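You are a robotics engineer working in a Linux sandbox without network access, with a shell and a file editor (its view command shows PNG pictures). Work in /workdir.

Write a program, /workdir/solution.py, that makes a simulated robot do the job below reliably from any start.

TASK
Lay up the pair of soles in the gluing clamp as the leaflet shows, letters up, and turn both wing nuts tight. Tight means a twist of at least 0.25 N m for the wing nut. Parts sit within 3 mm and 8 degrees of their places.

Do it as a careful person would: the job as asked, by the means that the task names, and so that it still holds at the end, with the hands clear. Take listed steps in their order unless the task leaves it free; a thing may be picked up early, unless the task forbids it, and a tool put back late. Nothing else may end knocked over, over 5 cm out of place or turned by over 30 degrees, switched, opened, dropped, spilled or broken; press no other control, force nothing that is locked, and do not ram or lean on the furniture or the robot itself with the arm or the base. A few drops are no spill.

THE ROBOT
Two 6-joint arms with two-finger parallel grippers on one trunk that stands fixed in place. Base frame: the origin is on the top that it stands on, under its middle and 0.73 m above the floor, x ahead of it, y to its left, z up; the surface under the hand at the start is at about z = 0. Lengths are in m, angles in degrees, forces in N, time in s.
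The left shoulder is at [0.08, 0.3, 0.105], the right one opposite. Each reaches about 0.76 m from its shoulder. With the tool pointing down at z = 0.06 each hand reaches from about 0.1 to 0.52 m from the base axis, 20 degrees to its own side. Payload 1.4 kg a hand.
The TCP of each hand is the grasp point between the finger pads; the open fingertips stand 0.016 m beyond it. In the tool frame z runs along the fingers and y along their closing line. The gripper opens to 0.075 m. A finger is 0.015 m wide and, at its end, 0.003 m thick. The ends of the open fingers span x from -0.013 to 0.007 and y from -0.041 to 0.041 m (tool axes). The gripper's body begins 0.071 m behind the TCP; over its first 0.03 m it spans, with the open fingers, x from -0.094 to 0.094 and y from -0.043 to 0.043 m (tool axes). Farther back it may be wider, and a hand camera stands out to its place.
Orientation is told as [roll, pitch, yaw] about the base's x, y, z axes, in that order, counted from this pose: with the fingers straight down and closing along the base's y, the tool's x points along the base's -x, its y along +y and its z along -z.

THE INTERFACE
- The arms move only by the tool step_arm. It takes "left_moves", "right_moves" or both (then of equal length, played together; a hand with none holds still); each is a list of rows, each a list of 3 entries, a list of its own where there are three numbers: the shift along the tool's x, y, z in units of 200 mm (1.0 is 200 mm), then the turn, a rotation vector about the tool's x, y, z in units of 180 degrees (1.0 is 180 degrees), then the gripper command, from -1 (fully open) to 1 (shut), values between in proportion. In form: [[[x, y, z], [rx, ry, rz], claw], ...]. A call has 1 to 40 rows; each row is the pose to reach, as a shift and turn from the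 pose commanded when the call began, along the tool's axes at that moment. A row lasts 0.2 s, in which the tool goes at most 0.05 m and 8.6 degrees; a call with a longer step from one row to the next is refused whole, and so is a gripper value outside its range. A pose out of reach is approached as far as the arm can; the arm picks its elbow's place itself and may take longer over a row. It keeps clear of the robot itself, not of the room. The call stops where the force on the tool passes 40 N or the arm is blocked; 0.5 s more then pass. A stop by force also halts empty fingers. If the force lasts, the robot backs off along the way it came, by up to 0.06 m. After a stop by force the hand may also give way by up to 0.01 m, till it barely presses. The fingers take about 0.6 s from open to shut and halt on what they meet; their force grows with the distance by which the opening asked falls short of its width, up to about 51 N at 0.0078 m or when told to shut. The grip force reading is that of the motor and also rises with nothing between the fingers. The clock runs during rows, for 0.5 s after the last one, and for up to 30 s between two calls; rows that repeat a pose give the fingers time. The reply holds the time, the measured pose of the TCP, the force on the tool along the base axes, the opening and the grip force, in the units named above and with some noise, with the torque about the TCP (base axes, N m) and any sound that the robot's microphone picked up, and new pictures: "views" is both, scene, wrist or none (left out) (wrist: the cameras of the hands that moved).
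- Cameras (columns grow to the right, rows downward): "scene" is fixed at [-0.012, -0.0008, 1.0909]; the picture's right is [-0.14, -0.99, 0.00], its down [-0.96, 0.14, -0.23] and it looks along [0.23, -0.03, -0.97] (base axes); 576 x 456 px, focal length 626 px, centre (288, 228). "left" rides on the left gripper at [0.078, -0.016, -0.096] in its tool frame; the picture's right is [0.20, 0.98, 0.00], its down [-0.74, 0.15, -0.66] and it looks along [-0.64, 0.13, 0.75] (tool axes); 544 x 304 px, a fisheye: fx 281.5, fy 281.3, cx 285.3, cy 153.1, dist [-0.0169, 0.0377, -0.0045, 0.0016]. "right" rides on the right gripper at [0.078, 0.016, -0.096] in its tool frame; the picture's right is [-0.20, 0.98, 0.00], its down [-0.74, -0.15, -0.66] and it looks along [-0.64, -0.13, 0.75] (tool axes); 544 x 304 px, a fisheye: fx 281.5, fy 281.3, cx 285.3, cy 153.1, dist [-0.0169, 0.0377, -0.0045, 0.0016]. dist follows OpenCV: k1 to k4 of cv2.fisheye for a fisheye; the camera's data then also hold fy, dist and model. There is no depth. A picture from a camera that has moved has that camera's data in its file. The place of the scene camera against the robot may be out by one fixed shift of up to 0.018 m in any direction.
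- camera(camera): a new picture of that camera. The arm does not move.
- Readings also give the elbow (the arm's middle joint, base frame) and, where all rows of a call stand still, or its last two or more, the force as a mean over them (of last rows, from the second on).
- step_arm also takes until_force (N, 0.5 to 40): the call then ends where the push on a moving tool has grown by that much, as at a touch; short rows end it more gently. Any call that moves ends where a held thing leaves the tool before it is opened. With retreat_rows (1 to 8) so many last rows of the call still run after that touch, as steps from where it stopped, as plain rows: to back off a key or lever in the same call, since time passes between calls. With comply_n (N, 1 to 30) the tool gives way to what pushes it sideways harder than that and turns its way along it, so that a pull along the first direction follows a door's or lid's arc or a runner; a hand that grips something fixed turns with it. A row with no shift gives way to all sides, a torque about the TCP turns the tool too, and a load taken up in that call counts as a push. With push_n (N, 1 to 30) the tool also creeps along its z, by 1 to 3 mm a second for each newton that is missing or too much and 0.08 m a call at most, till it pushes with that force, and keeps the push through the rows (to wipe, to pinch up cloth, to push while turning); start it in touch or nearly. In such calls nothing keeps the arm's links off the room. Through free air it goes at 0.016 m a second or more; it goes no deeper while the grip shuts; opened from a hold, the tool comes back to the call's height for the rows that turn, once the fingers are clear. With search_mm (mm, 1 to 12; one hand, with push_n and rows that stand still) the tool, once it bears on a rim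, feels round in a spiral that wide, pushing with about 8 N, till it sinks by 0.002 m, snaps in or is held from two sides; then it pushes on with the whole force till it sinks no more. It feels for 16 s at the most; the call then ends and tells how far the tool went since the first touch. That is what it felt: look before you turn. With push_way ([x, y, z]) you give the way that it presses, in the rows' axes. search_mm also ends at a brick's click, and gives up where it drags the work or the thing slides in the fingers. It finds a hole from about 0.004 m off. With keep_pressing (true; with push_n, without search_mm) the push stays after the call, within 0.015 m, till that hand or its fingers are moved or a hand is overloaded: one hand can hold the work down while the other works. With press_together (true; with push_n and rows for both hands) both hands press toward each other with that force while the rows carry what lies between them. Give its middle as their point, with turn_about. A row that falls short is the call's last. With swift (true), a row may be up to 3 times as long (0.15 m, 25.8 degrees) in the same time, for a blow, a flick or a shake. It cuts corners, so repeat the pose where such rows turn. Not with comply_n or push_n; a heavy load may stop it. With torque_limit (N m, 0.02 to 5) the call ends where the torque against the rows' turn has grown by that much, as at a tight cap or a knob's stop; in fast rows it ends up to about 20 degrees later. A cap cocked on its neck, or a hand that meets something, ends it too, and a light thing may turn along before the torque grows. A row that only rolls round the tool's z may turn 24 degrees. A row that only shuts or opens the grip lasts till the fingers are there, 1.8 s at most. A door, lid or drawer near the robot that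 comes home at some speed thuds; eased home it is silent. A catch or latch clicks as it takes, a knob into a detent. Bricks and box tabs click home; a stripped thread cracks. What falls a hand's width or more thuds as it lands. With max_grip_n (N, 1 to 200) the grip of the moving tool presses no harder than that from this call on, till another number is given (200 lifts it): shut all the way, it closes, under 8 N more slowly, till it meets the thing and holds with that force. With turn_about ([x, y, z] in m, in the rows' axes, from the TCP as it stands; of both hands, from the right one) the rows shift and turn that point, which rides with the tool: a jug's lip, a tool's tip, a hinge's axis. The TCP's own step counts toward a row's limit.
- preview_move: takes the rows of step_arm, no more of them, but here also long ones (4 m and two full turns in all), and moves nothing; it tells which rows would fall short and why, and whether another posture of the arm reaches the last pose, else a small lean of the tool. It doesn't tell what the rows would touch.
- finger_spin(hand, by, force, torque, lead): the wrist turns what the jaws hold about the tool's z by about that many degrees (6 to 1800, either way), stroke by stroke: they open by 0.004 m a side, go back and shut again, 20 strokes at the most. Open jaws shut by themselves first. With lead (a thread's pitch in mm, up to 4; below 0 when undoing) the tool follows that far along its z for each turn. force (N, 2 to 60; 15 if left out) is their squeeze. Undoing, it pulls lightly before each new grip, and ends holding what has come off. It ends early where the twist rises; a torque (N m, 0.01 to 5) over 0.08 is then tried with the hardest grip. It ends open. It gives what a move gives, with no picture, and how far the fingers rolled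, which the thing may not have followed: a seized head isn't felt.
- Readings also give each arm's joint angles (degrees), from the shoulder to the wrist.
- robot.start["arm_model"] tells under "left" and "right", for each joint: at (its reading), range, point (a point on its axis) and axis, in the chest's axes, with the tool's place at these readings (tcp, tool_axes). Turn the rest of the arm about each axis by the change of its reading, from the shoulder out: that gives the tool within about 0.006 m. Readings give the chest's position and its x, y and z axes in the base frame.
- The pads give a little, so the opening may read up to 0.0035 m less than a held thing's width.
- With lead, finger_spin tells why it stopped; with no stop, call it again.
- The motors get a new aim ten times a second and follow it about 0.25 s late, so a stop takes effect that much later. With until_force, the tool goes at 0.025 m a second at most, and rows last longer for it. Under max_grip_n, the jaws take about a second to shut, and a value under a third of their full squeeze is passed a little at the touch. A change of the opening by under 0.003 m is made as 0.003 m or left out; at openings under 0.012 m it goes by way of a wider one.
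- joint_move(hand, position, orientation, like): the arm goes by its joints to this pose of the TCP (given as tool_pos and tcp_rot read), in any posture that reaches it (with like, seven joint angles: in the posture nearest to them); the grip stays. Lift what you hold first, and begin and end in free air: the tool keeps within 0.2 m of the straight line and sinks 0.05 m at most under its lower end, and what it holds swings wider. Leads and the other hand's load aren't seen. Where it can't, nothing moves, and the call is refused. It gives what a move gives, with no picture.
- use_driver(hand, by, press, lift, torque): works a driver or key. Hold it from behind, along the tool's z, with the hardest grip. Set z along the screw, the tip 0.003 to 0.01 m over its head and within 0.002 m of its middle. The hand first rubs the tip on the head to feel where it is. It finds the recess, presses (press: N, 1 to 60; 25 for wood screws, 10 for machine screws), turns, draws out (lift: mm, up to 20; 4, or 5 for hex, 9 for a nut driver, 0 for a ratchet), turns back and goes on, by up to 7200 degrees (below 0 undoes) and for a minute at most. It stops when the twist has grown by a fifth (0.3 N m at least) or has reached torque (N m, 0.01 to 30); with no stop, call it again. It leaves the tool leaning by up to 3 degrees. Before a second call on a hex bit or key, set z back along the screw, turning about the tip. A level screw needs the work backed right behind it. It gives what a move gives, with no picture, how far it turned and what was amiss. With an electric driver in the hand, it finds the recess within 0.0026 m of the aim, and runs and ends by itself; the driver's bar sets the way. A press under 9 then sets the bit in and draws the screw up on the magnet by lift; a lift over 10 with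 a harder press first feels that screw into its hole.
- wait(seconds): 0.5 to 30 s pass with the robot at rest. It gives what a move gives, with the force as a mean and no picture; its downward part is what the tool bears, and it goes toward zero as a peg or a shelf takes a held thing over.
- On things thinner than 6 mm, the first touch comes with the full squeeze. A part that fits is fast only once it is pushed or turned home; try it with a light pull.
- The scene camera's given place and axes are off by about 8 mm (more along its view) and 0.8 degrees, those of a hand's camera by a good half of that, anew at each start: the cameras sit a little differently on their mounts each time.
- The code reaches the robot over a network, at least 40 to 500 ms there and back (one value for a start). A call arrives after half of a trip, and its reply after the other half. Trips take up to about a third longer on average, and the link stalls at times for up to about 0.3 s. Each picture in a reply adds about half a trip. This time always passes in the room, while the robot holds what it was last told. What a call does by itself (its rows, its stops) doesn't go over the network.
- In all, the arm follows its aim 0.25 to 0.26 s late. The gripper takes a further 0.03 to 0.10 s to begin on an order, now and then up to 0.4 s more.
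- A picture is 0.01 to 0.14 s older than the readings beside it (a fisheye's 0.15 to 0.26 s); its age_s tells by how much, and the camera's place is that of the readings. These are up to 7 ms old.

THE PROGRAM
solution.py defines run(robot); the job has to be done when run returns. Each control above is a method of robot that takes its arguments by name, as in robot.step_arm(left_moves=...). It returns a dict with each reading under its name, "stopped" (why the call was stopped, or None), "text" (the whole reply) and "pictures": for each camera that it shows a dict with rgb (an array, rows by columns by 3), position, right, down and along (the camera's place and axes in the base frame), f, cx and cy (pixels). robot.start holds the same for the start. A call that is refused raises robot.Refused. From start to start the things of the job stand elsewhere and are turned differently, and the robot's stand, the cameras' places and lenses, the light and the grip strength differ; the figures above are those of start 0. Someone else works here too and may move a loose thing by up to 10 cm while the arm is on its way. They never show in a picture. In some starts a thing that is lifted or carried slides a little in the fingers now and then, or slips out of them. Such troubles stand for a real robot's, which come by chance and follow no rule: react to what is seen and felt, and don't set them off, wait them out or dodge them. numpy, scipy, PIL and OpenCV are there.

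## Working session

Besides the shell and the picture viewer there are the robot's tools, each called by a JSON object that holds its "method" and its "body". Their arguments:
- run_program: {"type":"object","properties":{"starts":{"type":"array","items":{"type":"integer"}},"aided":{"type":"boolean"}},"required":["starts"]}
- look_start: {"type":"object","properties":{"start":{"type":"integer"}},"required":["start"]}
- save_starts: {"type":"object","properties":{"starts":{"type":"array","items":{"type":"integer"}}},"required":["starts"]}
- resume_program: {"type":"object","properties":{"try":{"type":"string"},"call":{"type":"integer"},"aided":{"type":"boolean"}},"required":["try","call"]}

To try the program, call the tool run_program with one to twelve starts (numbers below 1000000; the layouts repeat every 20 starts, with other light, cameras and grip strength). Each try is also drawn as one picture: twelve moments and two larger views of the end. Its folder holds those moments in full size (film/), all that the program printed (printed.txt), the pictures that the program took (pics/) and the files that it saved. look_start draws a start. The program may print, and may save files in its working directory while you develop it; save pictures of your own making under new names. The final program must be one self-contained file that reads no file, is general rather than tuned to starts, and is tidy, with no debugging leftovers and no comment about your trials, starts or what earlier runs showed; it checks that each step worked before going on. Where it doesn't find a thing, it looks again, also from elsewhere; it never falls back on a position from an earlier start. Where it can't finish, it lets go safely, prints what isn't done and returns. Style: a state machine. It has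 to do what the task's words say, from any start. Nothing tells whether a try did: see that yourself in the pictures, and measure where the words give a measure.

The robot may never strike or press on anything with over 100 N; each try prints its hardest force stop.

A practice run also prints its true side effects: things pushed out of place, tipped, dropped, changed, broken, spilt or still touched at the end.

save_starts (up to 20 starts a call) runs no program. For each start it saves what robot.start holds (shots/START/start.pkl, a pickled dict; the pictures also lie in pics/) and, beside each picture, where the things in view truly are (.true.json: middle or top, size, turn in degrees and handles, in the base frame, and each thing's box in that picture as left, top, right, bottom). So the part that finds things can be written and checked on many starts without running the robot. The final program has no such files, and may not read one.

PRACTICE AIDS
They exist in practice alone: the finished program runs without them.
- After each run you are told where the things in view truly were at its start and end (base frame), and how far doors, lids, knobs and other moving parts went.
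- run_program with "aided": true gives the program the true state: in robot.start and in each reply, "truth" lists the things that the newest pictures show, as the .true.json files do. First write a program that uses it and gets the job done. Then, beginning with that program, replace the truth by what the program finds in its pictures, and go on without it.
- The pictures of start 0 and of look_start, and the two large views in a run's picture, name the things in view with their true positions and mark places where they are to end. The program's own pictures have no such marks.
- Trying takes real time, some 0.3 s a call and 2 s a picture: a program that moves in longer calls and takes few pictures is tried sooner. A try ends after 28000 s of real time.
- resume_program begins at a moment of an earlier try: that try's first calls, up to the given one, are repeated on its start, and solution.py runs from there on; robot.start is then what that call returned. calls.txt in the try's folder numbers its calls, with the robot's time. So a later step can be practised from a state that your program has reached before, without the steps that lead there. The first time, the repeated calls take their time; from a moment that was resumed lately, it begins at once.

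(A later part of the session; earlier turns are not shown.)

View /workdir/tmp/a.png

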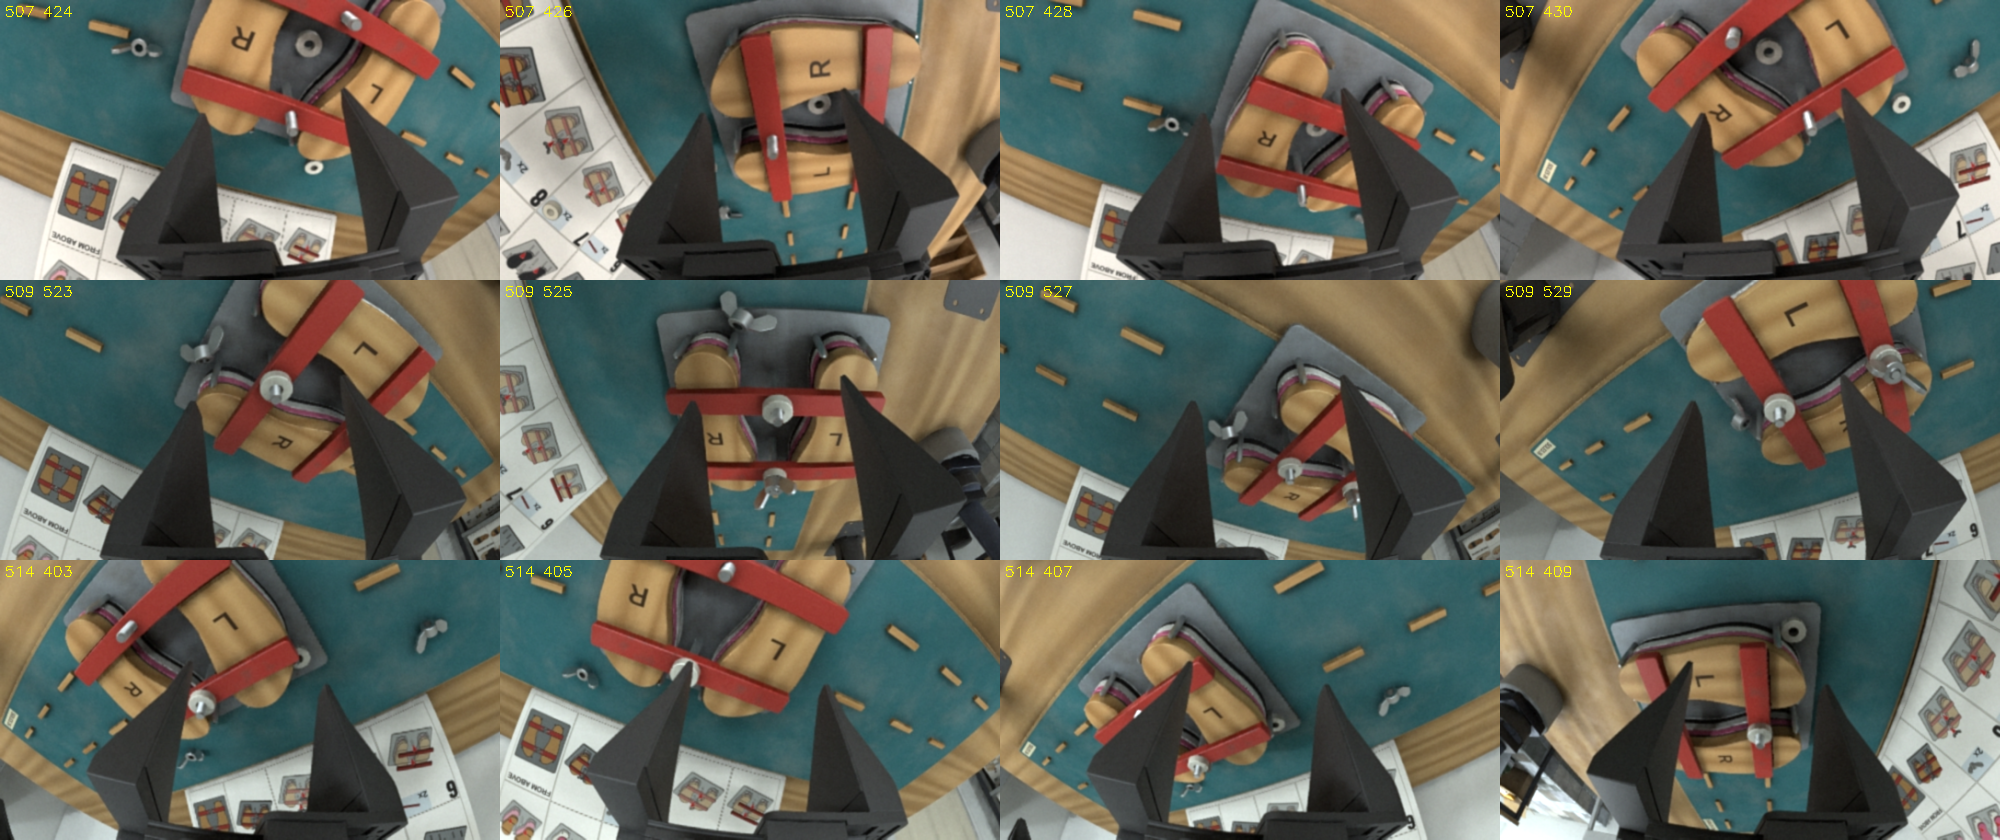

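```bash
cd /workdir; ls; ls src dev | head -80; wc -l src/*.py dev/sol.py; cat solution.py
```

```text
bak
dev
pics
runs
shots
solution.py
src
start0
tmp
dev:
__pycache__
acc.py
ba_bed.py
ba_finger.py
bed_ba.pkl
build.py
cam.py
e1.py
e2.py
e3.py
ed.py
finger.pkl
gripf.py
held.py
ins.py
kin.py
kin0.py
lay.py
mont.py
nom.pkl
peck.py
peck2.py
peck3.py
replay.py
rp.py
small.py
small2.py
sol.py
t13.py
t201.py
t56.py
tdrag.py
tfall.py
tfind.py
tfind2.py
tfind3.py
tmp_t.py
torient.py
tplan.py
tplan2.py
tpush.py
trace.txt
truth.py
tslide.py
viz.py
wrapper.py
xl.py
xp.py

src:
a_shapes.py
b_arm.py
c_vision.py
d_find.py
e_plan.py
f_rig.py
g_job.py
   310 src/a_shapes.py
   149 src/b_arm.py
   351 src/c_vision.py
   179 src/d_find.py
   313 src/e_plan.py
    72 src/f_rig.py
   711 src/g_job.py
  2085 dev/sol.py
  4170 total
import os; os.environ['OMP_NUM_THREADS']=os.environ['OPENBLAS_NUM_THREADS']='1'
import sys; sys.path.insert(0,'/workdir/dev')
from xp import *
def patch(job,r):
    job.SURVEYS=4;drops(.45,('bar','washer','nut'),near=9)(job,r)
def run(robot): main(robot,patch)
```

```bash
cd /workdir; cat src/d_find.py
```

```text
# ---------------------------------------------------------------- finding things

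def likeness(pixels, colour, variation):
    return np.exp(-(misfit(pixels, np.asarray(colour, np.float32), variation) / 5.5) ** 2)


def evidence(view, colour, solids, screens):
    """How much each pixel speaks for or against a thing of this colour, and its weight.

    A pixel that the known solids explain counts little, and one on a screen not at all.
    Also returns places where the thing may be, with their odds.
    """
    image, camera, size = view.image, view.camera, tuple(view.size)
    grid = np.mgrid[1.5:size[1]:4, 1.5:size[0]:4][::-1].transpose(1, 2, 0)
    rays = view.rays(camera, grid.reshape(-1, 2))
    solids = screens + solids
    found, walls, ranges = cast(solids, camera[:3, 3], rays)

    def enlarged(values, spread=1):
        values = cv2.dilate(np.float32(values).reshape(grid.shape[:2]), np.ones((spread, spread)))
        return cv2.resize(values, size)

    shade, variation = COLOURS[colour]
    wanted = np.maximum(likeness(image, shade, variation), 0.75 * likeness(image, np.multiply(shade, 0.6), variation))
    some = wanted > 0.1
    explained = np.zeros(some.sum())
    looks, which = np.unique(np.c_[face_colours(solids)][2 * found + walls], axis=0, return_inverse=True)
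    for index, look in enumerate(looks):
        region = enlarged(which == index, 3)[some]
        explained = np.maximum(explained, region * likeness(image[some], look[:3], look[3]))
    wanted[some] *= 1 - 0.8 * explained
    speaks = 2 * wanted - 1
    hidden = enlarged((found >= 0) & (found < len(screens)), 3)
    weight = view.clear() * (1 - hidden) * enlarged(np.minimum(0.25 / ranges, 1.3) ** 4)
    odds = pick_up(np.float32(np.maximum(speaks, 0) * weight), grid).ravel() * ranges ** 2 * (ranges < 0.5)
    places = camera[:3, 3] + rays * ranges[:, None]
    return np.float32(np.dstack([speaks * weight, weight])), places[odds > 0], odds[odds > 0]


class Finder:
    """Looks for a body by its colour and outline in several views at once."""

    ZONE = np.array([(0.05, -0.72), (0.6, 0.72)])

    def __init__(self, estimate, views, colour, screens=()):
        self.filter, self.random, self.views = estimate, estimate.random, views
        solids = estimate.solids(screens)[len(estimate.furniture):]
        screens = estimate.furniture + [solid for body in screens for solid in body.solids()]
        self.maps, places, odds = zip(*(evidence(view, colour, solids, screens) for view in views))
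        self.cameras = [view.camera for view in views]
        self.places = np.vstack(places)[:, :2]
        self.odds = np.concatenate(odds) * ((self.places > self.ZONE[0]) & (self.places < self.ZONE[1])).all(1)
        self.relief = Relief(estimate.solids([hand.held for hand in estimate.hands]))

    def keep_to(self, board):
        """Look only on the board and close round it."""
        places = (self.places - board.pose[:2, 3]) @ board.pose[:2, :2]
        self.odds *= (np.abs(places) < BOARD_SIZE / 2 + 0.05).all(1)

    def middle(self):
        """The pose of the smallest oblong round all that has the colour, or None."""
        places = self.places[self.odds > 0.004]
        if len(places) < 500:
            return None
        turns = [turn(2, yaw) for yaw in np.arange(-30, 30, 0.5)]
        boxes = np.array([np.percentile(places @ pose[:2, :2], (0.1, 99.9), axis=0) for pose in turns])
        best = np.ptp(boxes, axis=1).prod(1).argmin()
        return turns[best] @ shift(*boxes[best].mean(0))

    def ranked(self, body, pose):
        """The views that show the body at this pose, the best first."""
        points = carry(pose, body.points)
        shown = np.array([pick_up(clues, view.project(camera, points))[:, 1].mean()
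                          for view, camera, clues in zip(self.views, self.cameras, self.maps)])
        return [self.views[index] for index in np.argsort(-shown) if shown[index] > 0.2 * shown.max()]

    @staticmethod
    def probes(body):
        """Points inside and outside the body's outline, on its lower and its upper face."""
        size = np.ptp(body.points)
        gap, rings = 1.5 * MM + 0.008 * size, []
        for prism in body.prisms[:3 if body.kind == "nut" else 1]:
            rim, ways = spread(prism.rings[0], 4 * MM + 0.05 * size * body.long)
            kept = slice(0, None, 1 + len(rim) // 60)
            rim, out = rim[kept], gap * ways[kept, ::-1] * [1, -1]
            far = np.arange(len(rim))[:, None] % 3 == 0
            inner, outer = np.where(far, 0.3 * rim.mean(0) + 0.7 * rim, rim - out), rim + out + 2 * far * out
            rings.append([carry(prism.place, np.c_[ring, np.full(len(rim), z)])
                          for ring in (inner, outer) for z in (prism.low, prism.high)])
        return np.concatenate(rings, axis=1)

    def scores(self, poses, probes):
        """Up to 1: how well the inside shows the colour, and the outside does not."""
        points = carry_all(poses, probes.reshape(-1, 3)).astype(np.float32)
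        total = np.zeros(points.shape[:2] + (2,), np.float32)
        for view, camera, clues in zip(self.views, self.cameras, self.maps):
            near = length(poses[:, :2, 3] - carry(camera, (0, 0, 0.2))[:2]) < 0.2 + np.ptp(probes) / 2
            if near.any():
                total[near] += pick_up(clues, view.project(np.float32(camera), points[near]))
        speaks = (total[..., 0] / (total[..., 1] + 0.1)).reshape(len(poses), 4, -1)
        return (speaks[:, :2].mean(1) - speaks[:, 2:].min(1)).mean(1) / 2

    def candidates(self, body, lean=0.0):
        """Distinct pairs of score and pose, the best first, from random draws that climb."""
        probes, size, rests = self.probes(body), np.ptp(body.points), resting(body.kind, lean > 0)
        draws, climbers, children = (2500, 24, 20) if body.long else (6000, 72, 14)
        if lean:
            draws, climbers = 10000, 72

        def judged(spots, rest):
            poses = np.tile(np.eye(4), (len(spots), 1, 1))
            poses[:, :3, :3] = Rotation.from_euler("zxy", spots[:, 2:], degrees=True).as_matrix()
            poses[:, :2, 3] = spots[:, :2]
            poses = poses @ rests[rest]
            poses[:, 2, 3] -= self.relief.gap(poses, body.points, 0)
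            return self.scores(poses, probes), poses

        if self.odds.sum() == 0:
            return []
        cells = np.unique(np.round(self.places / (size / 2)) @ [1, 1000], return_inverse=True)[1]
        odds = self.odds / np.sqrt(np.bincount(cells, self.odds)[cells] + 1e-9)
        rest, yaws = self.random.integers(len(rests), size=draws), self.random.uniform(0, 360, draws)
        spots = np.c_[self.random.choice(self.places, draws, p=odds / odds.sum()), yaws,
                      self.random.normal(0, lean, (draws, 2))]
        offsets = 0.7 * carry_all(rests[rest], self.random.choice(body.points, (draws, 1)))[:, 0]
        spots[:, :2] -= Rotation.from_euler("z", yaws, degrees=True).apply(offsets)[:, :2]
        order = np.argsort(-judged(spots, rest)[0])[:1500]
        alike = (rest[order, None] == rest[order]) | (lean == 0)
        crowd = np.tril(alike & (length(spots[order, None, :2] - spots[order, :2]) < 0.03)).sum(1)
        best = order[np.argsort(crowd > 7, kind="stable")[:climbers]]
        spots, rest = spots[best], rest[best]
        for scale in 0.72 ** np.arange(9):
            steps = self.random.normal(0, scale, (climbers, children, 5)) * (np.arange(children) > 0)[:, None]
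            tried = (spots[:, None] + steps * [*[3 * MM + 0.04 * size] * 2, 10 if body.long else 30, lean, lean])
            scores, poses = judged(tried.reshape(-1, 5), rest.repeat(children))
            best = scores.reshape(climbers, -1).argmax(1) + children * np.arange(climbers)
            spots = tried.reshape(-1, 5)[best]
        found = []
        for index in best[np.argsort(-scores[best])]:
            if all(apart(body, poses[index], pose) for _, pose in found):
                found.append((scores[index], poses[index]))
        return found

    def support(self, body, parent, pose, lean):
        """Put the body at a pose and fit it to the best views; returns the share of edges that fit."""
        fits = []
        self.filter.put(body, parent, pose, doubt(2.5, 0.3 + lean, 0.2 + lean, 3 if body.long else 10))
        for view in self.ranked(body, pose)[:3]:
            self.filter.loosen(body, doubt(1.5, 0.2, 0.1, 0.5))
            view.edges = None
            self.filter.observe(view, [body], 0.35)
            fits += [] if view.edges is None else list(view.edges.fits)
            if len(fits) > 20 and np.mean(fits) < 0.35:
                break
        return sum(fits) / (len(fits) + 5)

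    def settle(self, bodies, parent, lean, scout, needed):
        """Of the scout's candidates for these bodies, place the one that the views support best."""
        start, best = self.filter.state(), (0.0, None, None)
        found = [(score, body, pose) for body in {body.side: body for body in bodies}.values()
                 for score, pose in scout.candidates(body, lean)[:24 if body.kind == "nut" else 5]]
        twins = [twin.pose for twin in self.filter.bodies if twin.known and twin.kind == bodies[0].kind]
        for score, body, pose in sorted(found, key=lambda entry: -entry[0]):
            if score > max(0.15, best[0] - 0.9) and all(length((pose - twin)[:2, 3]) > 18 * MM for twin in twins):
                share = self.support(body, parent, pose, lean or 5 * (tilt(pose) > 30))
                if share > needed and share + score > best[0]:
                    best = share + score, body, self.filter.state()
                self.filter.restore(start)
        if best[1] is not None:
            self.filter.restore(best[2])
        return best[1]


def apart(body, first, second):
    """Whether a body takes up clearly different room in two poses."""
    ours, theirs = carry(first, body.points[::3]), carry(second, body.points)
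    return length(ours[:, None] - theirs).min(1).max() > 5 * MM
```

```bash
cd /workdir; sed -n 1,360p src/g_job.py
```

```text
# ---------------------------------------------------------------- the job

GRIP = {"midsole": 16, "footbed": 16, "bar": 200, "nut": 200}
# Above this height nothing stands on the board.
SKY = BOARD_Z + STUD_TOP + 22 * MM
# The left hand's places for looking over its half of the table: x, y, yaw and pitch.
POSTS = np.array([(0.39, 0.30, 0, -8), (0.38, 0.47, 10, -10), (0.23, 0.48, 10, 0), (0.22, 0.31, 0, 0),
                  (0.22, 0.14, -20, 0), (0.26, 0.10, -90, 0), (0.26, -0.03, -90, 0), (0.38, 0.12, -20, -15)])
# Where to try for a stud, along the tool's x and y; the camera judges x the worst.
PECKS = np.array([(0, 0), (2, 0), (-2, 0), (1, -1), (1, 1), (0, 0), (-1, -1), (-1, 1), (3, -1), (3, 1),
                  (4, 0), (-4, 0), (0, -2), (0, 2), (2, -2), (2, 2)]) * (MM, 1.7 * MM)
# The soft arm falls short by this much when it drags something.
DRAG_LAG = 16 * MM
# The thread: its pitch, how far a nut runs down it, and the half turns that this may take.
PITCH, RUN, FEWEST_STROKES, STROKES = 1.25 * MM, 7 * MM, 10, 16
# The twist that counts as tight, and the reading that proves it in spite of the joints' friction (N m).
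TIGHT, FIRM = 0.25, 0.75
# A nut trails the turning hand by this angle, with a wing against a finger.
WING_LAG = 21


class Seat:
    """A place in the clamp, in the bed's frame, and the part that has been put there."""

    def __init__(self, name, kind, side, pose, clear):
        self.name, self.kind, self.side, self.pose = name, kind, side, pose
        self.rise = clear - pose[2, 3]
        self.part = None

    def goals(self, bed):
        """The poses in which a part fits here."""
        step = {"bar": 180, "washer": 30, "nut": 10}.get(self.kind, 360)
        return np.array([bed.pose @ self.pose @ turn(2, yaw) for yaw in range(0, 360, step)])

    def entry(self, bed):
        """The moves that a hand needs room for when it holds a part at the seat."""
        axis = bed.pose @ self.pose
        turns = (-60, -120, -180) if self.kind == "nut" else ()
        return [shift(z=self.rise)] + [axis @ turn(2, yaw) @ inverse(axis) for yaw in turns]


def seats():
    """The leaflet's steps in their order."""
    steps, level = [], PLATE
    for kind in SOLES:
        steps += [Seat(f"{name} {kind}", kind, side, shift(0, side * SOLE_Y, level), PIN_TOP + 4 * MM)
                  for name, side in (("left", 1), ("right", -1))]
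        level += THICKNESS[kind]
    level -= GROOVE_DEPTH
    for kind, height in (("bar", level), ("washer", level + THICKNESS["bar"]), ("nut", STUD_TOP - LEAD_IN)):
        steps += [Seat(f"{name} {kind}", kind, 0, flat(x, 0, height, 90), STUD_TOP + 4 * MM)
                  for name, x in (("toe", STUD_X), ("heel", -STUD_X))]
    return steps


def alike(planned, seen):
    """Whether a plan for one pose of a part still holds for another."""
    change = between(planned, seen)
    return length(change[:3]) < 8 * MM and length(change[3:]) < 7


def note(*words):
    print(*words, flush=True)


class Job:
    """The state machine. Each state is a method that returns the next state."""

    TRIES, SURVEYS = 20, 8

    def __init__(self, robot):
        self.hands = [Hand(1, robot.start), Hand(-1, robot.start)]
        self.bed, self.board, self.seats = Body("bed", "bed"), Body("board", "board"), seats()
        self.parts = [Body(seat.name if seat.side else seat.kind, seat.kind, seat.side) for seat in self.seats]
        self.filter = Filter(self.hands, [self.bed, self.board] + self.parts)
        self.rig = Rig(robot, self.hands, self.filter)
        self.seat = self.part = self.origin = self.leg = self.options = self.first = None
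        self.tries = self.misses = self.searches = self.surveys = self.strokes = 0
        self.snug = False

    def run(self):
        state = self.survey
        while state is not None:
            state = state()

    @property
    def laid(self):
        return [seat.part for seat in self.seats if seat.part is not None]

    @property
    def place(self):
        """The pose of the current seat; for a bar, a washer or a nut it lies on the stud's axis."""
        return self.bed.pose @ self.seat.pose

    @property
    def marks(self):
        """The clamp and the top of what lies in it, by which a camera finds its place."""
        return [self.bed] + [part for part in self.laid if part.kind != "nut"][-6:]

    # ------------------------------------------------------------ getting about

    def shape(self, hand):
        """Points of the gripper and of what it holds, in the tool frame."""
        points = gripper_points(hand.width, 10 * MM)
        return points if hand.held is None else np.vstack([points, carry(hand.held.local, hand.held.points)])

    def relief(self):
        return Relief(self.filter.solids([hand.held for hand in self.hands]))

    def go(self, hand, pose, floor=0.0):
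        """Take a hand over everything to a pose, with the other hand out of the way."""
        other = self.hands[hand is self.hands[0]]
        if other.side * other.pose[1, 3] < 0.4 and other.side * pose[1, 3] > other.side * other.pose[1, 3] - 0.5:
            self.park(other)
        poses = route(hand, hand.pose, pose, self.shape(hand), self.relief(), floor)
        return poses is not None and self.rig.move(hand, poses)

    def park(self, hand):
        pose = tool_at((0.26, 0.47 * hand.side, 0.14), 0)
        poses = route(hand, hand.pose, pose, self.shape(hand), self.relief(), SKY)
        self.rig.move(hand, poses or [above(hand.pose, 0.05), pose])

    def hover(self, hand, pose, height):
        """A pose within reach at a height over another."""
        raised = within_reach(hand, above(pose, height), self.shape(hand), self.relief(), 4 * MM, 0)
        return above(pose, height) if raised is None else raised

    # ------------------------------------------------------------ looking

    def look(self, hand):
        """A new picture, with the hand's errors brought up to date from the clamp and the board."""
        return self.anchor(self.rig.look(hand))

    def anchor(self, view, needed=0.45):
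        self.filter.loosen(self.bed, doubt(0.1, 0, 0, 0.04))
        view.edges, view.shows_clamp = None, False
        if self.filter.observe(view, self.marks + [self.board], needed) >= needed:
            fits = view.edges.fits[view.edges.owner < len(self.marks)]
            view.shows_clamp = fits.sum() > 0.5 * len(fits) + 3
        return view

    def clamp_in_place(self, view):
        """Whether the view shows the clamp where it was, or only a little pushed aside."""
        start = self.filter.state()
        if not view.shows_clamp:
            self.filter.loosen(self.bed, doubt(4, 0, 0, 3))
            if not self.anchor(view, 0.65).shows_clamp:
                self.filter.restore(start)
        return view.shows_clamp

    def measure(self, view, body, *doubts):
        """Fit a body to a view, with ever wider doubt while it fits badly; returns the share that fits, or 0."""
        start, best = self.filter.state(), (0.0, None)
        for sigmas, enough in zip(doubts, (0.72, 0.6, 0)):
            self.filter.restore(start)
            self.filter.loosen(body, sigmas)
            share = self.filter.observe(view, [body], 0.45)
            if share > best[0] + 0.1 * (best[0] >= 0.45):
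                best = share, self.filter.state()
            if best[0] > enough:
                break
        self.filter.restore(best[1] if best[0] >= 0.45 else start)
        return best[0] * (best[0] >= 0.45)

    def likeliest(self, view, body, poses, sigmas, needed):
        """Fit a body from each of several poses and keep the best; the first is favoured a little."""
        start, best = self.filter.state(), (-1.0, None)
        for index, pose in enumerate(poses):
            self.filter.restore(start)
            self.filter.put(body, body.parent, pose, sigmas)
            share = self.filter.observe(view, [body], 0) - 0.04 * (index > 0)
            if share > best[0]:
                best = share, self.filter.state()
        self.filter.restore(best[1] if best[0] >= needed else start)
        return best[0] >= needed

    def measure_resting(self, view, part, *wider):
        lean = min(0.2 + tilt(part.pose) / 15, 6)
        wide = doubt(5, 3, 7, 6) if self.searches else doubt(5, 0.3, lean, 6)
        return self.measure(view, part, doubt(2, 0.2, lean, 3), wide, *wider)

    def measure_held(self, view, part, may_slide=True):
        """Fit the part in the fingers; a long one that fits badly may have slid or swung far in them."""
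        slight = np.array([0.7 * MM, 0.3 * MM, 0.2 * MM, 0.3, 0.7, 0.7])
        loose = np.array([4 * MM, 0.7 * MM, 1.5 * MM, 1.5, 6, 3])
        share = self.measure(view, part, slight, loose)
        if share < 0.6 and part.long and may_slide:
            poses = [part.parent.pose @ turn(1, swing) @ part.local @ shift(x=slide * MM)
                     for swing in (0, -14, 14) for slide in (0, -9, 9, -18, 18, -27, 27, -36, 36)]
            self.likeliest(view, part, poses, loose, max(share + 0.2, 0.6))

    def tour(self):
        """Pictures from all posts of both hands; later tours stray from the posts."""
        views = []
        for hand in self.hands:
            if hand.held is None:
                hand.claw = FULL_OPENING
            strays = self.filter.random.uniform(-1, 1, POSTS.shape) * (0.02, 0.04, 20, 4) * (self.surveys > 1)
            for x, y, yaw, pitch in POSTS + strays:
                self.go(hand, self.hover(hand, tool_at((x, y * hand.side, 0.145), yaw * hand.side, pitch), 0), SKY)
                views.append(self.rig.look(hand))
        return views

    def orient(self, views):
        """Find the board and the clamp in views of both hands, and learn the arms' errors from them."""
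        if not self.find_board(views, 20):
            return False
        finder = Finder(self.filter, views, "steel")
        finder.keep_to(self.board)
        found = finder.candidates(self.bed)
        if not found:
            return False
        rough = flat(*found[0][1][:2, 3], BOARD_Z, heading(found[0][1]))
        ranked = finder.ranked(self.bed, rough)
        finders = [[Finder(self.filter, [view], "steel") for view in [v for v in ranked if v.hand is hand][:3]]
                   for hand in self.hands]
        self.filter.put(self.bed, None, rough, doubt(30, 0.2, 0.05, 5))
        return self.lock(finders[0], range(4)) and self.lock(finders[1], [0]) and self.find_board(views, 6)

    def register(self, views):
        """Work out the camera's place for each view, from the clamp outward; tells whether the clamp showed."""
        clamp = self.bed.pose[:3, 3]
        for view in sorted(views, key=lambda view: length((carry(view.camera, (0, 0, 0.25)) - clamp)[:2])):
            self.rig.recall(view.hand, view.joints)
            self.anchor(view)
            if view.hand.held is None:
                self.filter.observe_fingers(view)
            view.fix(self.board)
        return sum(view.shows_clamp for view in views) > 2

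    def find_board(self, views, millimetres):
        self.board.local = None
        pose = Finder(self.filter, views, "mat").middle()
        if pose is not None:
            self.filter.put(self.board, None, pose, doubt(millimetres, 0.2, 0.05, millimetres / 6))
            self.filter.furniture = furniture(self.board)
        return pose is not None

    def lock(self, finders, quarters):
        """Fit one hand's view to the clamp, whose square plate may be turned by these quarter turns."""
        start, rough = self.filter.state(), self.bed.pose
        for finder in finders:
            view, results = finder.views[0], []
            poses = [pose for _, pose in finder.candidates(self.bed)[:4]] or [rough]
            seen = min(poses, key=lambda pose: length((pose - rough)[:2, 3]))
            sight = np.r_[unit(seen[:3, 3] - view.camera[:3, 3]) * 20 * MM, 0, 0, 0]
            noise = np.diag(doubt(4, 4, 6, 2) ** 2) + np.outer(sight, sight)
            for quarter in quarters:
                self.rig.recall(view.hand, view.joints)
                self.bed.local = rough @ turn(2, 90 * quarter)
                yaw = heading(self.bed.pose) + wrap(heading(seen) - heading(rough), 90)
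                self.filter.suggest(view, self.bed, flat(*seen[:2, 3], BOARD_Z, yaw), noise)
                results.append((self.filter.observe(view, self.marks), self.filter.state()))
                self.filter.restore(start)
            share, state = max(results, key=lambda result: result[0])
            if share > (0.62 if self.laid else 0.72):
                self.filter.restore(state)
                return True
        return False

    def find(self, views, bodies, lean=0.0):
        """Look for one of some like bodies in all views together, then in each alone. Returns it, or None."""
        colour = bodies[0].prisms[0].colour
        screens = [part for part in self.parts if part.known and not lean]
        # A part that may have fallen has to fit well before it is taken to lie flat.
        needed = 0.75 if self.searches and not lean and self.part.kind == bodies[0].kind else 0.6
        finder = Finder(self.filter, views, colour, screens)
        scouts = (Finder(self.filter, [view], colour, screens) for view in views if len(views) > 1)
        found = (finder.settle(bodies, self.board, lean, scout, needed) for scout in itertools.chain([finder], scouts))
        return next(filter(None, found), None)

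    def find_parts(self, views, lean=0.0):
        """Look in the views for every part whose place is not known, the big ones first."""
        for kind in dict.fromkeys(part.kind for part in self.parts):
            lost = [part for part in self.parts if part.kind == kind and part.local is None]
            while lost and self.find(views, lost, lean):
                lost = [part for part in lost if part.local is None]

    # ------------------------------------------------------------ states

    def survey(self):
        """Look over the whole table and find the board, the clamp and the loose parts."""
        self.surveys += 1
        if self.surveys > self.SURVEYS:
            return self.give_up
        views = self.tour()
        if self.part is None or self.part.parent not in self.hands:
            for part in set(self.parts) - set(self.laid):
                part.local = None
        # The battens are left out while it is not known what covers them.
        prisms, self.board.prisms = self.board.prisms, self.board.prisms[:2]
        found = (self.bed.known or self.orient(views)) and self.register(views)
        self.board.prisms = prisms
        for hand in self.hands:
            self.rig.recall(hand, hand.solve(hand.reading)[0])
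        if not found:
            note("The clamp was not found; looking again")
            self.bed.local = None
            return self.survey
        self.filter.furniture = furniture(self.board)
        for lean in (0, 8):
            self.find_parts(views, lean)
        return self.choose if self.seat is None else self.plan

    def search(self):
        """Look for the part from several sides round the place where it was."""
        hand, part = self.leg.hand, self.part
        place, part.local, views = part.pose[:3, 3], None, []
        self.searches += 1
        if self.searches % 3 == 0:
            return self.survey
        bearing = np.arctan2(*(place - hand.base)[1::-1]) / RAD
        self.rig.move(hand, [self.hover(hand, hand.pose, max(SKY + TIP - hand.pose[2, 3], 0))], stride=0.015)
        hand.claw = FULL_OPENING
        for back, yaw in ((0.02, 0), (0.04, 60), (0.11, 0), (0.04, -60)):
            pose = flat(*place[:2], SKY + TIP, bearing + yaw) @ shift(x=-back) @ DOWN
            self.go(hand, self.hover(hand, pose, 0), SKY)
            views.append(self.look(hand))
            views[-1].fix(self.board)
            if self.searches == 1 and len(views) % 2 == 0 and self.find(views, [part]):
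                return self.plan
        return self.plan if self.find(views, [part], 8) else self.survey

    def choose(self):
        """Take up the leaflet's next step."""
        self.seat = next((seat for seat in self.seats if seat.part is None), None)
        if self.seat is None:
            return self.finish
        free = [part for part in self.parts if (part.kind, part.side) == (self.seat.kind, self.seat.side)
                and part not in self.laid]
        self.part = min(free, key=lambda part: length((part.pose - self.place)[:3, 3]) if part.known else np.inf)
        self.options = list(itertools.product(self.hands, side_grasps(self.part) + face_grasps(self.part)))
        self.tries = self.searches = 0
        return self.plan

    def plan(self):
        """Decide on the next carry of the part."""
        self.tries += 1
        held = self.part.parent in self.hands
        if self.tries > self.TRIES + 3 * held:
            return self.give_up
        if not self.part.known:
            note("The", self.part.name, "was not found; looking again")
            return self.survey
        planner = Planner(self.options, self.filter, self.board, self.part)
        holder = None
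        if held:
            # A part that will not go into its place is put down and taken anew.
            grasp, final = self.leg.grasp, self.leg.final and self.misses < 2 and self.tries <= self.TRIES
            holder = self.leg.hand, Grasp(above(inverse(self.part.local), 2 * MM), grasp.width, 0, final, grasp.tipping)
        legs = planner.plan(self.part.pose, self.seat.goals(self.bed), self.seat.entry(self.bed), holder)
        if legs is not None:
            self.leg = legs[0]
            return self.carry if held else self.approach
        note("No way found to carry the", self.part.name)
        if held:
            self.leg = Leg(*holder, self.origin, self.origin)
            return self.carry
        leg = planner.drag(self.part.pose)
        self.leg = leg or self.leg
```

```bash
cd /workdir; sed -n 360,720p src/g_job.py
```

```text
        self.leg = leg or self.leg
        return self.drag if leg else self.survey

    def drag(self):
        """Move a part into the open, with the shut fingers pressed lightly on its top or on the ground behind it."""
        hand, part, rig = self.leg.hand, self.part, self.rig
        way, hand.claw = (self.leg.target - part.pose)[:3, 3], 0
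        over = self.hover(hand, part.pose @ self.leg.grasp.pose, 0.04)
        if self.go(hand, over, self.floor(hand, part.pose)) and self.measure_resting(self.look(hand), part):
            rig.move(hand, [above(part.pose @ self.leg.grasp.pose, 3 * MM)], stride=6 * MM)
            rig.move(hand, [hand.pose] * 6, push_n=5)
            rig.move(hand, [shift(*way + DRAG_LAG * unit(way)) @ hand.pose], stride=3 * MM, push_n=5)
            rig.move(hand, [above(hand.pose, Planner.LIFT)], stride=6 * MM)
        return self.search

    def approach(self):
        """Bring the open hand over the part and find the part exactly."""
        hand, grasp, part = self.leg.hand, self.leg.grasp, self.part
        planned = part.pose
        hand.claw = grasp.opening + 12 * MM
        if not self.go(hand, self.hover(hand, planned @ grasp.pose, 0.055), self.floor(hand, planned)):
            grasp.cost += 4
            self.park(hand)
            return self.plan
        view = self.look(hand)
        if not self.measure_resting(view, part):
            local, part.local = part.local, None
            view.fix(self.board)
            if not self.find([view], [part]):
                part.local = local
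                return self.search
        return self.grip if alike(planned, part.pose) else self.plan

    def floor(self, hand, pose):
        """Long ways lead over the height of the studs, wherever the clamp may have been put meanwhile."""
        return SKY - 12 * MM if length((hand.pose - pose)[:2, 3]) > 0.1 else 0.0

    def grip(self):
        """Close on the part, lift it and see how it sits in the fingers."""
        hand, grasp, part, rig = self.leg.hand, self.leg.grasp, self.part, self.rig
        top = carry(part.pose, part.points)[:, 2].max()
        hand.claw = grasp.opening
        planned, tool = part.pose, part.pose @ grasp.pose
        rig.move(hand, [backed(tool, min(top - carry(tool, (0, 0, TIP))[2] + 7 * MM, Planner.LIFT))], stride=0.012)
        if not self.measure_resting(self.look(hand), part):
            return self.search
        if not alike(planned, part.pose):
            return self.plan
        tool = part.pose @ grasp.pose
        rig.move(hand, [backed(tool, 5 * MM)], stride=5 * MM)
        if hand.force[2] < TOUCH:
            rig.reach(hand, tool, 3 * MM)
        if length((hand.pose - tool)[:3, 3]) < 3.5 * MM and hand.force[2] < 2.5 * TOUCH:
            rig.jaws(hand, 0, GRIP.get(part.kind, 30))
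        if not 0.75 * grasp.width - 2.5 * MM < hand.width < grasp.width + 3.5 * MM:
            note("The fingers did not close well on the", part.name)
            rig.jaws(hand, grasp.opening)
            rig.move(hand, [backed(hand.pose, Planner.LIFT)], stride=0.01)
            grasp.cost += 4
            return self.search
        self.origin, seated = part.pose, inverse(hand.pose) @ part.pose
        seated[1, 3] += (inverse(grasp.pose) - seated)[1, 3]
        self.filter.put(part, hand, hand.pose @ seated, np.array([MM, 0.6 * MM, 0.6 * MM, 0.7, 1.5, 1.5]))
        hand.held, self.misses = part, 0
        if part.kind in FOAM and not grasp.tipping:
            part.prisms = build(part.kind, part.side, min(1.0, hand.width / grasp.width))
        rig.move(hand, [above(hand.pose, Planner.LIFT)], stride=6 * MM)
        if self.holding() and not grasp.tipping:
            self.measure_held(rig.look(hand), part)
        return self.carry

    def holding(self):
        gone = "left the tool" in str(self.rig.stopped)
        return not gone and self.leg.hand.width > 0.6 * self.leg.grasp.width - 2 * MM

    def slid(self):
        """Whether the part sits so differently in the fingers that the plan may not hold."""
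        change = between(inverse(self.leg.grasp.pose), self.part.local)
        return length(change[:3]) > 8 * MM or (self.part.long and length(change[3:]) > 10)

    def target(self, height=0.0):
        """The tool's pose that holds the part at a height over where it is to be let go."""
        goal = self.leg.target
        if self.leg.final:
            goals = self.seat.goals(self.bed)
            goal = goals[np.einsum("nij,ij->n", goals[:, :3, :3], goal[:3, :3]).argmax()]
        return above(goal, height) @ inverse(self.part.local)

    def carry(self):
        """Take the part over its place and line it up there."""
        hand, rise = self.leg.hand, self.seat.rise if self.leg.final else 8 * MM
        if not self.holding():
            return self.dropped
        if self.slid() or min(hand.room(self.target()), hand.room(self.target(rise))) < 0.8:
            self.leg.grasp.cost += 4
            return self.plan
        arrived = self.go(hand, self.hover(hand, self.target(), rise + 8 * MM))
        for height in (4 * MM, MM):
            if not self.holding():
                return self.dropped
            if not arrived:
                return self.plan
            view = self.look(hand)
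            if self.leg.grasp.tipping:
                return self.set_right
            if self.leg.final and not self.clamp_in_place(view):
                note("The clamp is not where it was")
                self.bed.local = None
                return self.survey
            self.measure_held(view, self.part)
            if self.slid():
                return self.plan
            arrived = self.rig.move(hand, [self.target(rise + height)], stride=5 * MM)
        return self.insert if self.leg.final else self.set_down

    @property
    def height(self):
        """How high the held part is over the place where it is to be let go."""
        return (self.leg.hand.pose - self.target())[2, 3]

    def lower(self, start, end, stage, aside=np.eye(4)):
        """Lower the held part in stages; tells whether nothing held it up."""
        hand = self.leg.hand
        for height in np.linspace(start, end, int(np.ceil(max(start - end, 0) / stage)) + 1)[1:]:
            self.rig.move(hand, [aside @ self.target(height)], stride=3 * MM)
            if hand.force[2] > TOUCH or not self.holding():
                return False
        return True

    def set_right(self):
        """Set the leaning part on its edge and draw the lower finger out from under it."""
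        hand = self.leg.hand
        self.rig.move(hand, [self.target()], stride=4 * MM)
        self.lower(0, -10 * MM, 3 * MM)
        self.rig.jaws(hand, self.leg.grasp.width + 7 * MM)
        self.rig.move(hand, [shift(*-Planner.DRAW * unit(hand.pose[:2, 2])) @ hand.pose], stride=3 * MM)
        self.let_go(self.board, self.leg.rest, 0.045)
        return self.plan

    def set_down(self):
        """Put the part down on the board, to be taken anew."""
        self.lower(8 * MM, -0.5 * MM, 5 * MM)
        if not self.holding():
            return self.dropped
        self.let_go(self.board, self.leg.rest, 0.045)
        return self.plan

    def let_go(self, parent, pose, height):
        hand = self.leg.hand
        self.rig.jaws(hand, self.leg.grasp.opening - 2 * MM)
        self.filter.put(self.part, parent, pose, doubt(1.5, 0.4, 0.3, 1.5))
        self.part.prisms = build(self.part.kind, self.part.side)
        hand.held = None
        self.rig.move(hand, [above(hand.pose, Planner.LIFT), self.hover(hand, hand.pose, height)], stride=8 * MM)

    def insert(self):
        """Lower the part between the pins or onto the stud."""
        hand, seat, part, rig = self.leg.hand, self.seat, self.part, self.rig
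        entered = self.lower(seat.rise, seat.rise - 11 * MM, 3 * MM) if seat.side else self.find_stud()
        if entered and part.kind != "nut":
            entered = self.lower(self.height, 10 * MM if part.kind == "bar" else -1.5 * MM, 7 * MM)
        if entered and part.kind == "bar":
            self.work_in()
        if not self.holding():
            return self.dropped
        for other in self.laid[-4:]:
            self.filter.loosen(other, doubt(0.6, 0.3, 0.1, 0.4))
        self.measure_held(self.look(hand), part, may_slide=False)
        if not self.sits(inverse(self.bed.pose) @ part.pose, 2.5 * MM if seat.side else 5 * MM, 3.5 * MM):
            note("The", part.name, "did not go down into its place")
            self.misses += 1
            rig.move(hand, [above(hand.pose, seat.rise + 4 * MM - self.height)], stride=5 * MM)
            return self.plan
        if part.kind == "nut":
            return self.start_thread
        self.let_go(self.bed, self.place @ turn(2, heading(inverse(self.place) @ part.pose)), max(seat.rise, 0.045))
        return self.check_bar if part.kind == "bar" else self.check

    def find_stud(self):
        """Get the part's hole over the stud, with light pecks round about if it lands on the stud's top."""
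        hand, expected = self.leg.hand, self.seat.rise - 4 * MM
        top, deepest = expected, (np.inf, None)
        for peck in PECKS:
            # A peck that went much deeper than a later one was in the hole after all.
            aside = shift(*unit(hand.pose[:2, :2].T).T @ peck)
            if deepest[0] < top - 3 * MM:
                aside, deepest = deepest[1], (np.inf, None)
            raised = above(hand.pose, max(top + 5 * MM - self.height, 0))
            self.rig.move(hand, [raised, aside @ self.target(top + 5 * MM), aside @ self.target(top + 3 * MM)], 3 * MM)
            self.lower(top + 3 * MM, top - 7 * MM, 2 * MM, aside)
            if not self.holding():
                break
            if self.height < top - 3 * MM:
                # The stud's axis and top tell better than the camera how the part sits in the fingers.
                felt = shift(*(self.place - self.part.pose)[:2, 3], expected - top)
                self.filter.put(self.part, hand, felt @ self.part.pose, doubt(0.6, 0.6, 0.6, 0.8))
                return True
            top = max(top, self.height)
            if self.height < deepest[0]:
                deepest = self.height, shift(*(hand.pose - self.target())[:2, 3])
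        return False

    def work_in(self):
        """Wag a bar down its stud, past the thread's end and into the grooves; this squares up the pads."""
        hand, phases = self.leg.hand, np.arange(1, 55) * 30 * RAD
        sizes = np.minimum(np.linspace(4, 0, len(phases)), 1)
        heights = np.maximum(10 * MM - 0.6 * MM * np.arange(len(phases)), -2 * MM)
        for sense in (1, -1, 1):
            wags = [flat(size * 1.5 * MM * np.cos(1.5 * phase), size * 2.5 * MM * np.sin(1.5 * phase), height,
                         size * 6 * np.sin(phase)) for phase, size, height in zip(sense * phases, sizes, heights)]
            self.rig.move(hand, [self.place @ wag @ inverse(self.place) @ self.target() for wag in wags])
            if self.height < 3.5 * MM or not self.holding():
                break
            self.rig.move(hand, [self.target(12 * MM)], stride=3 * MM)

    def sits(self, pose, across, up):
        """Whether a pose in the bed's frame is that of the current seat."""
        error = inverse(self.seat.pose) @ pose
        period = {"bar": 180, "washer": 1, "nut": 1}.get(self.seat.kind, 360)
        heights = carry(error, self.part.points)[:, 2] - self.part.points[:, 2]
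        return (length(error[:2, 3]) < across and heights.max() < up
                and abs(wrap(heading(error), period)) < 4)

    def check(self):
        """See that the part lies in its place."""
        if not self.measure_resting(self.look(self.leg.hand), self.part, doubt(4, 3, 4, 6)):
            return self.search
        if not self.sits(self.part.local, 2.5 * MM, 3.5 * MM):
            note("The", self.part.name, "lies out of place")
            return self.plan
        self.seat.part = self.part
        return self.choose

    def check_bar(self):
        """See from the side that the bar lies down in the grooves, and not on their rims."""
        hand, bar = self.leg.hand, self.part
        cocked = [shift(y=-y) @ turn(0, 9 * np.sign(y)) @ shift(y=y) for y in (0.01, -0.01)]
        changes, level, seen = [np.eye(4), shift(z=GROOVE_DEPTH)] + cocked, bar.local, False
        for pose in sorted((hand.pose @ shift(y=y) for y in (0.085, -0.085)), key=lambda pose: -hand.room(pose)):
            self.go(hand, self.hover(hand, pose, 0))
            view = self.look(hand)
            poses = [self.bed.pose @ level @ change for change in changes]
            if self.likeliest(view, bar, poses, doubt(0.6, 0.15, 0.15, 1), 0.45):
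                seen = True
                if self.sits(bar.local, 2.5 * MM, 2 * MM):
                    self.seat.part = bar
                    return self.choose
        note("The bar lies out of place")
        return self.plan if seen else self.search

    def dropped(self):
        """Take it that the part has fallen under the hand."""
        note("The", self.part.name, "slipped out of the fingers")
        self.let_go(self.board, self.part.pose, Planner.LIFT)
        return self.search

    def start_thread(self):
        """Leave the nut to the stud, and keep the grip for the first stroke."""
        self.first = inverse(self.place) @ self.target()
        self.strokes, self.snug = 0, False
        self.filter.put(self.part, self.bed, self.place @ self.first @ self.part.local, doubt(0.3, 1, 0.3, 3))
        self.leg.hand.held = None
        return self.run_down

    @property
    def turned(self):
        """How far the hand has gone clockwise in this stroke."""
        return 90 - wrap(heading(inverse(self.place) @ self.leg.hand.pose) - heading(self.first) + 90)

    def swept(self, pose, start, end):
        """The pose carried clockwise round the stud from one angle to another."""
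        angles = np.linspace(start, end, int(abs(end - start) / 7.5) + 2)[1:]
        return [self.place @ turn(2, -angle) @ inverse(self.place) @ pose for angle in angles]

    def run_down(self):
        """Give the nut half a turn, unless it comes to bear; the first strokes press it into the thread."""
        hand = self.leg.hand
        options = {"push_n": 5} if self.strokes % STROKES < 2 else {}
        self.snug = not self.rig.move(hand, self.swept(hand.pose, 0, 180), torque_limit=TIGHT, **options)
        return self.tighten if self.snug else self.regrip

    def tighten(self):
        """Go on slowly with the stroke till the nut stands a firm twist."""
        hand = self.leg.hand
        for _ in range(12):
            if self.turned > 170:
                break
            self.rig.move(hand, self.swept(hand.pose, 0, min(174 - self.turned, 60)), swing=2, torque_limit=2 * TIGHT)
            self.rig.move(hand, self.swept(hand.pose, 0, 5))
            if hand.torque[2] > FIRM:
                return self.release if self.strokes >= FEWEST_STROKES else self.back_off
        return self.regrip

    def regrip(self):
        """Open, turn back and take the hub anew, as much lower as the nut has gone."""
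        hand, rig = self.leg.hand, self.rig
        self.strokes += 1
        sink = RUN if self.snug and self.strokes > FEWEST_STROKES else min(self.strokes % STROKES * PITCH / 2, RUN)
        rig.jaws(hand, 0.06)
        if self.strokes == 2 * STROKES:
            return self.leave_nut
        rig.move(hand, self.swept(above(self.place @ self.first, -sink), self.turned, 0))
        if self.strokes % 3 == 0:
            self.look(hand)
        rig.reach(hand, above(self.place @ self.first, -sink), 3 * MM)
        rig.jaws(hand, 0)
        if hand.width < 1.4 * HUB_RADIUS:
            return self.leave_nut
        return self.tighten if self.snug else self.run_down

    def back_off(self):
        """The nut has jammed high on the stud: undo the stroke and begin it anew."""
        hand = self.leg.hand
        self.tries += 4
        self.rig.move(hand, self.swept(hand.pose, 0, -self.turned))
        return self.run_down if self.tries < self.TRIES else self.leave_nut

    def leave_nut(self):
        """The thread has not taken the nut: look where it is."""
        note("The nut did not run down the stud")
        self.let_go(self.board, self.part.pose, 0.045)
        return self.search

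    def release(self):
        """Let go of the tight nut."""
        hand = self.leg.hand
        pose = above(self.place, -RUN) @ turn(2, heading(inverse(self.place) @ hand.pose) + WING_LAG)
        self.rig.jaws(hand, 0.06)
        self.filter.put(self.part, self.bed, pose, doubt(0.3, 0.5, 0.3, 3))
        self.rig.move(hand, [above(hand.pose, 0.03)], stride=8 * MM)
        self.seat.part = self.part
        return self.choose

    def give_up(self):
        """Put down whatever is in the fingers."""
        for hand in self.hands:
            if hand.held is not None:
                gap = self.relief().gap(hand.pose[None], self.shape(hand), 0)[0]
                self.rig.move(hand, [above(hand.pose, -gap)], stride=5 * MM)
                self.let_go(self.board, self.part.pose, 0.045)
        return self.finish

    def finish(self):
        """Take the hands away and tell what is left undone."""
        for hand in self.hands:
            self.park(hand)
        left = [seat.name for seat in self.seats if seat.part is None]
        note("Not done: " + ", ".join(left) if left else "The soles are laid up and both wing nuts are tight")


def run(robot):
    Job(robot).run()
```

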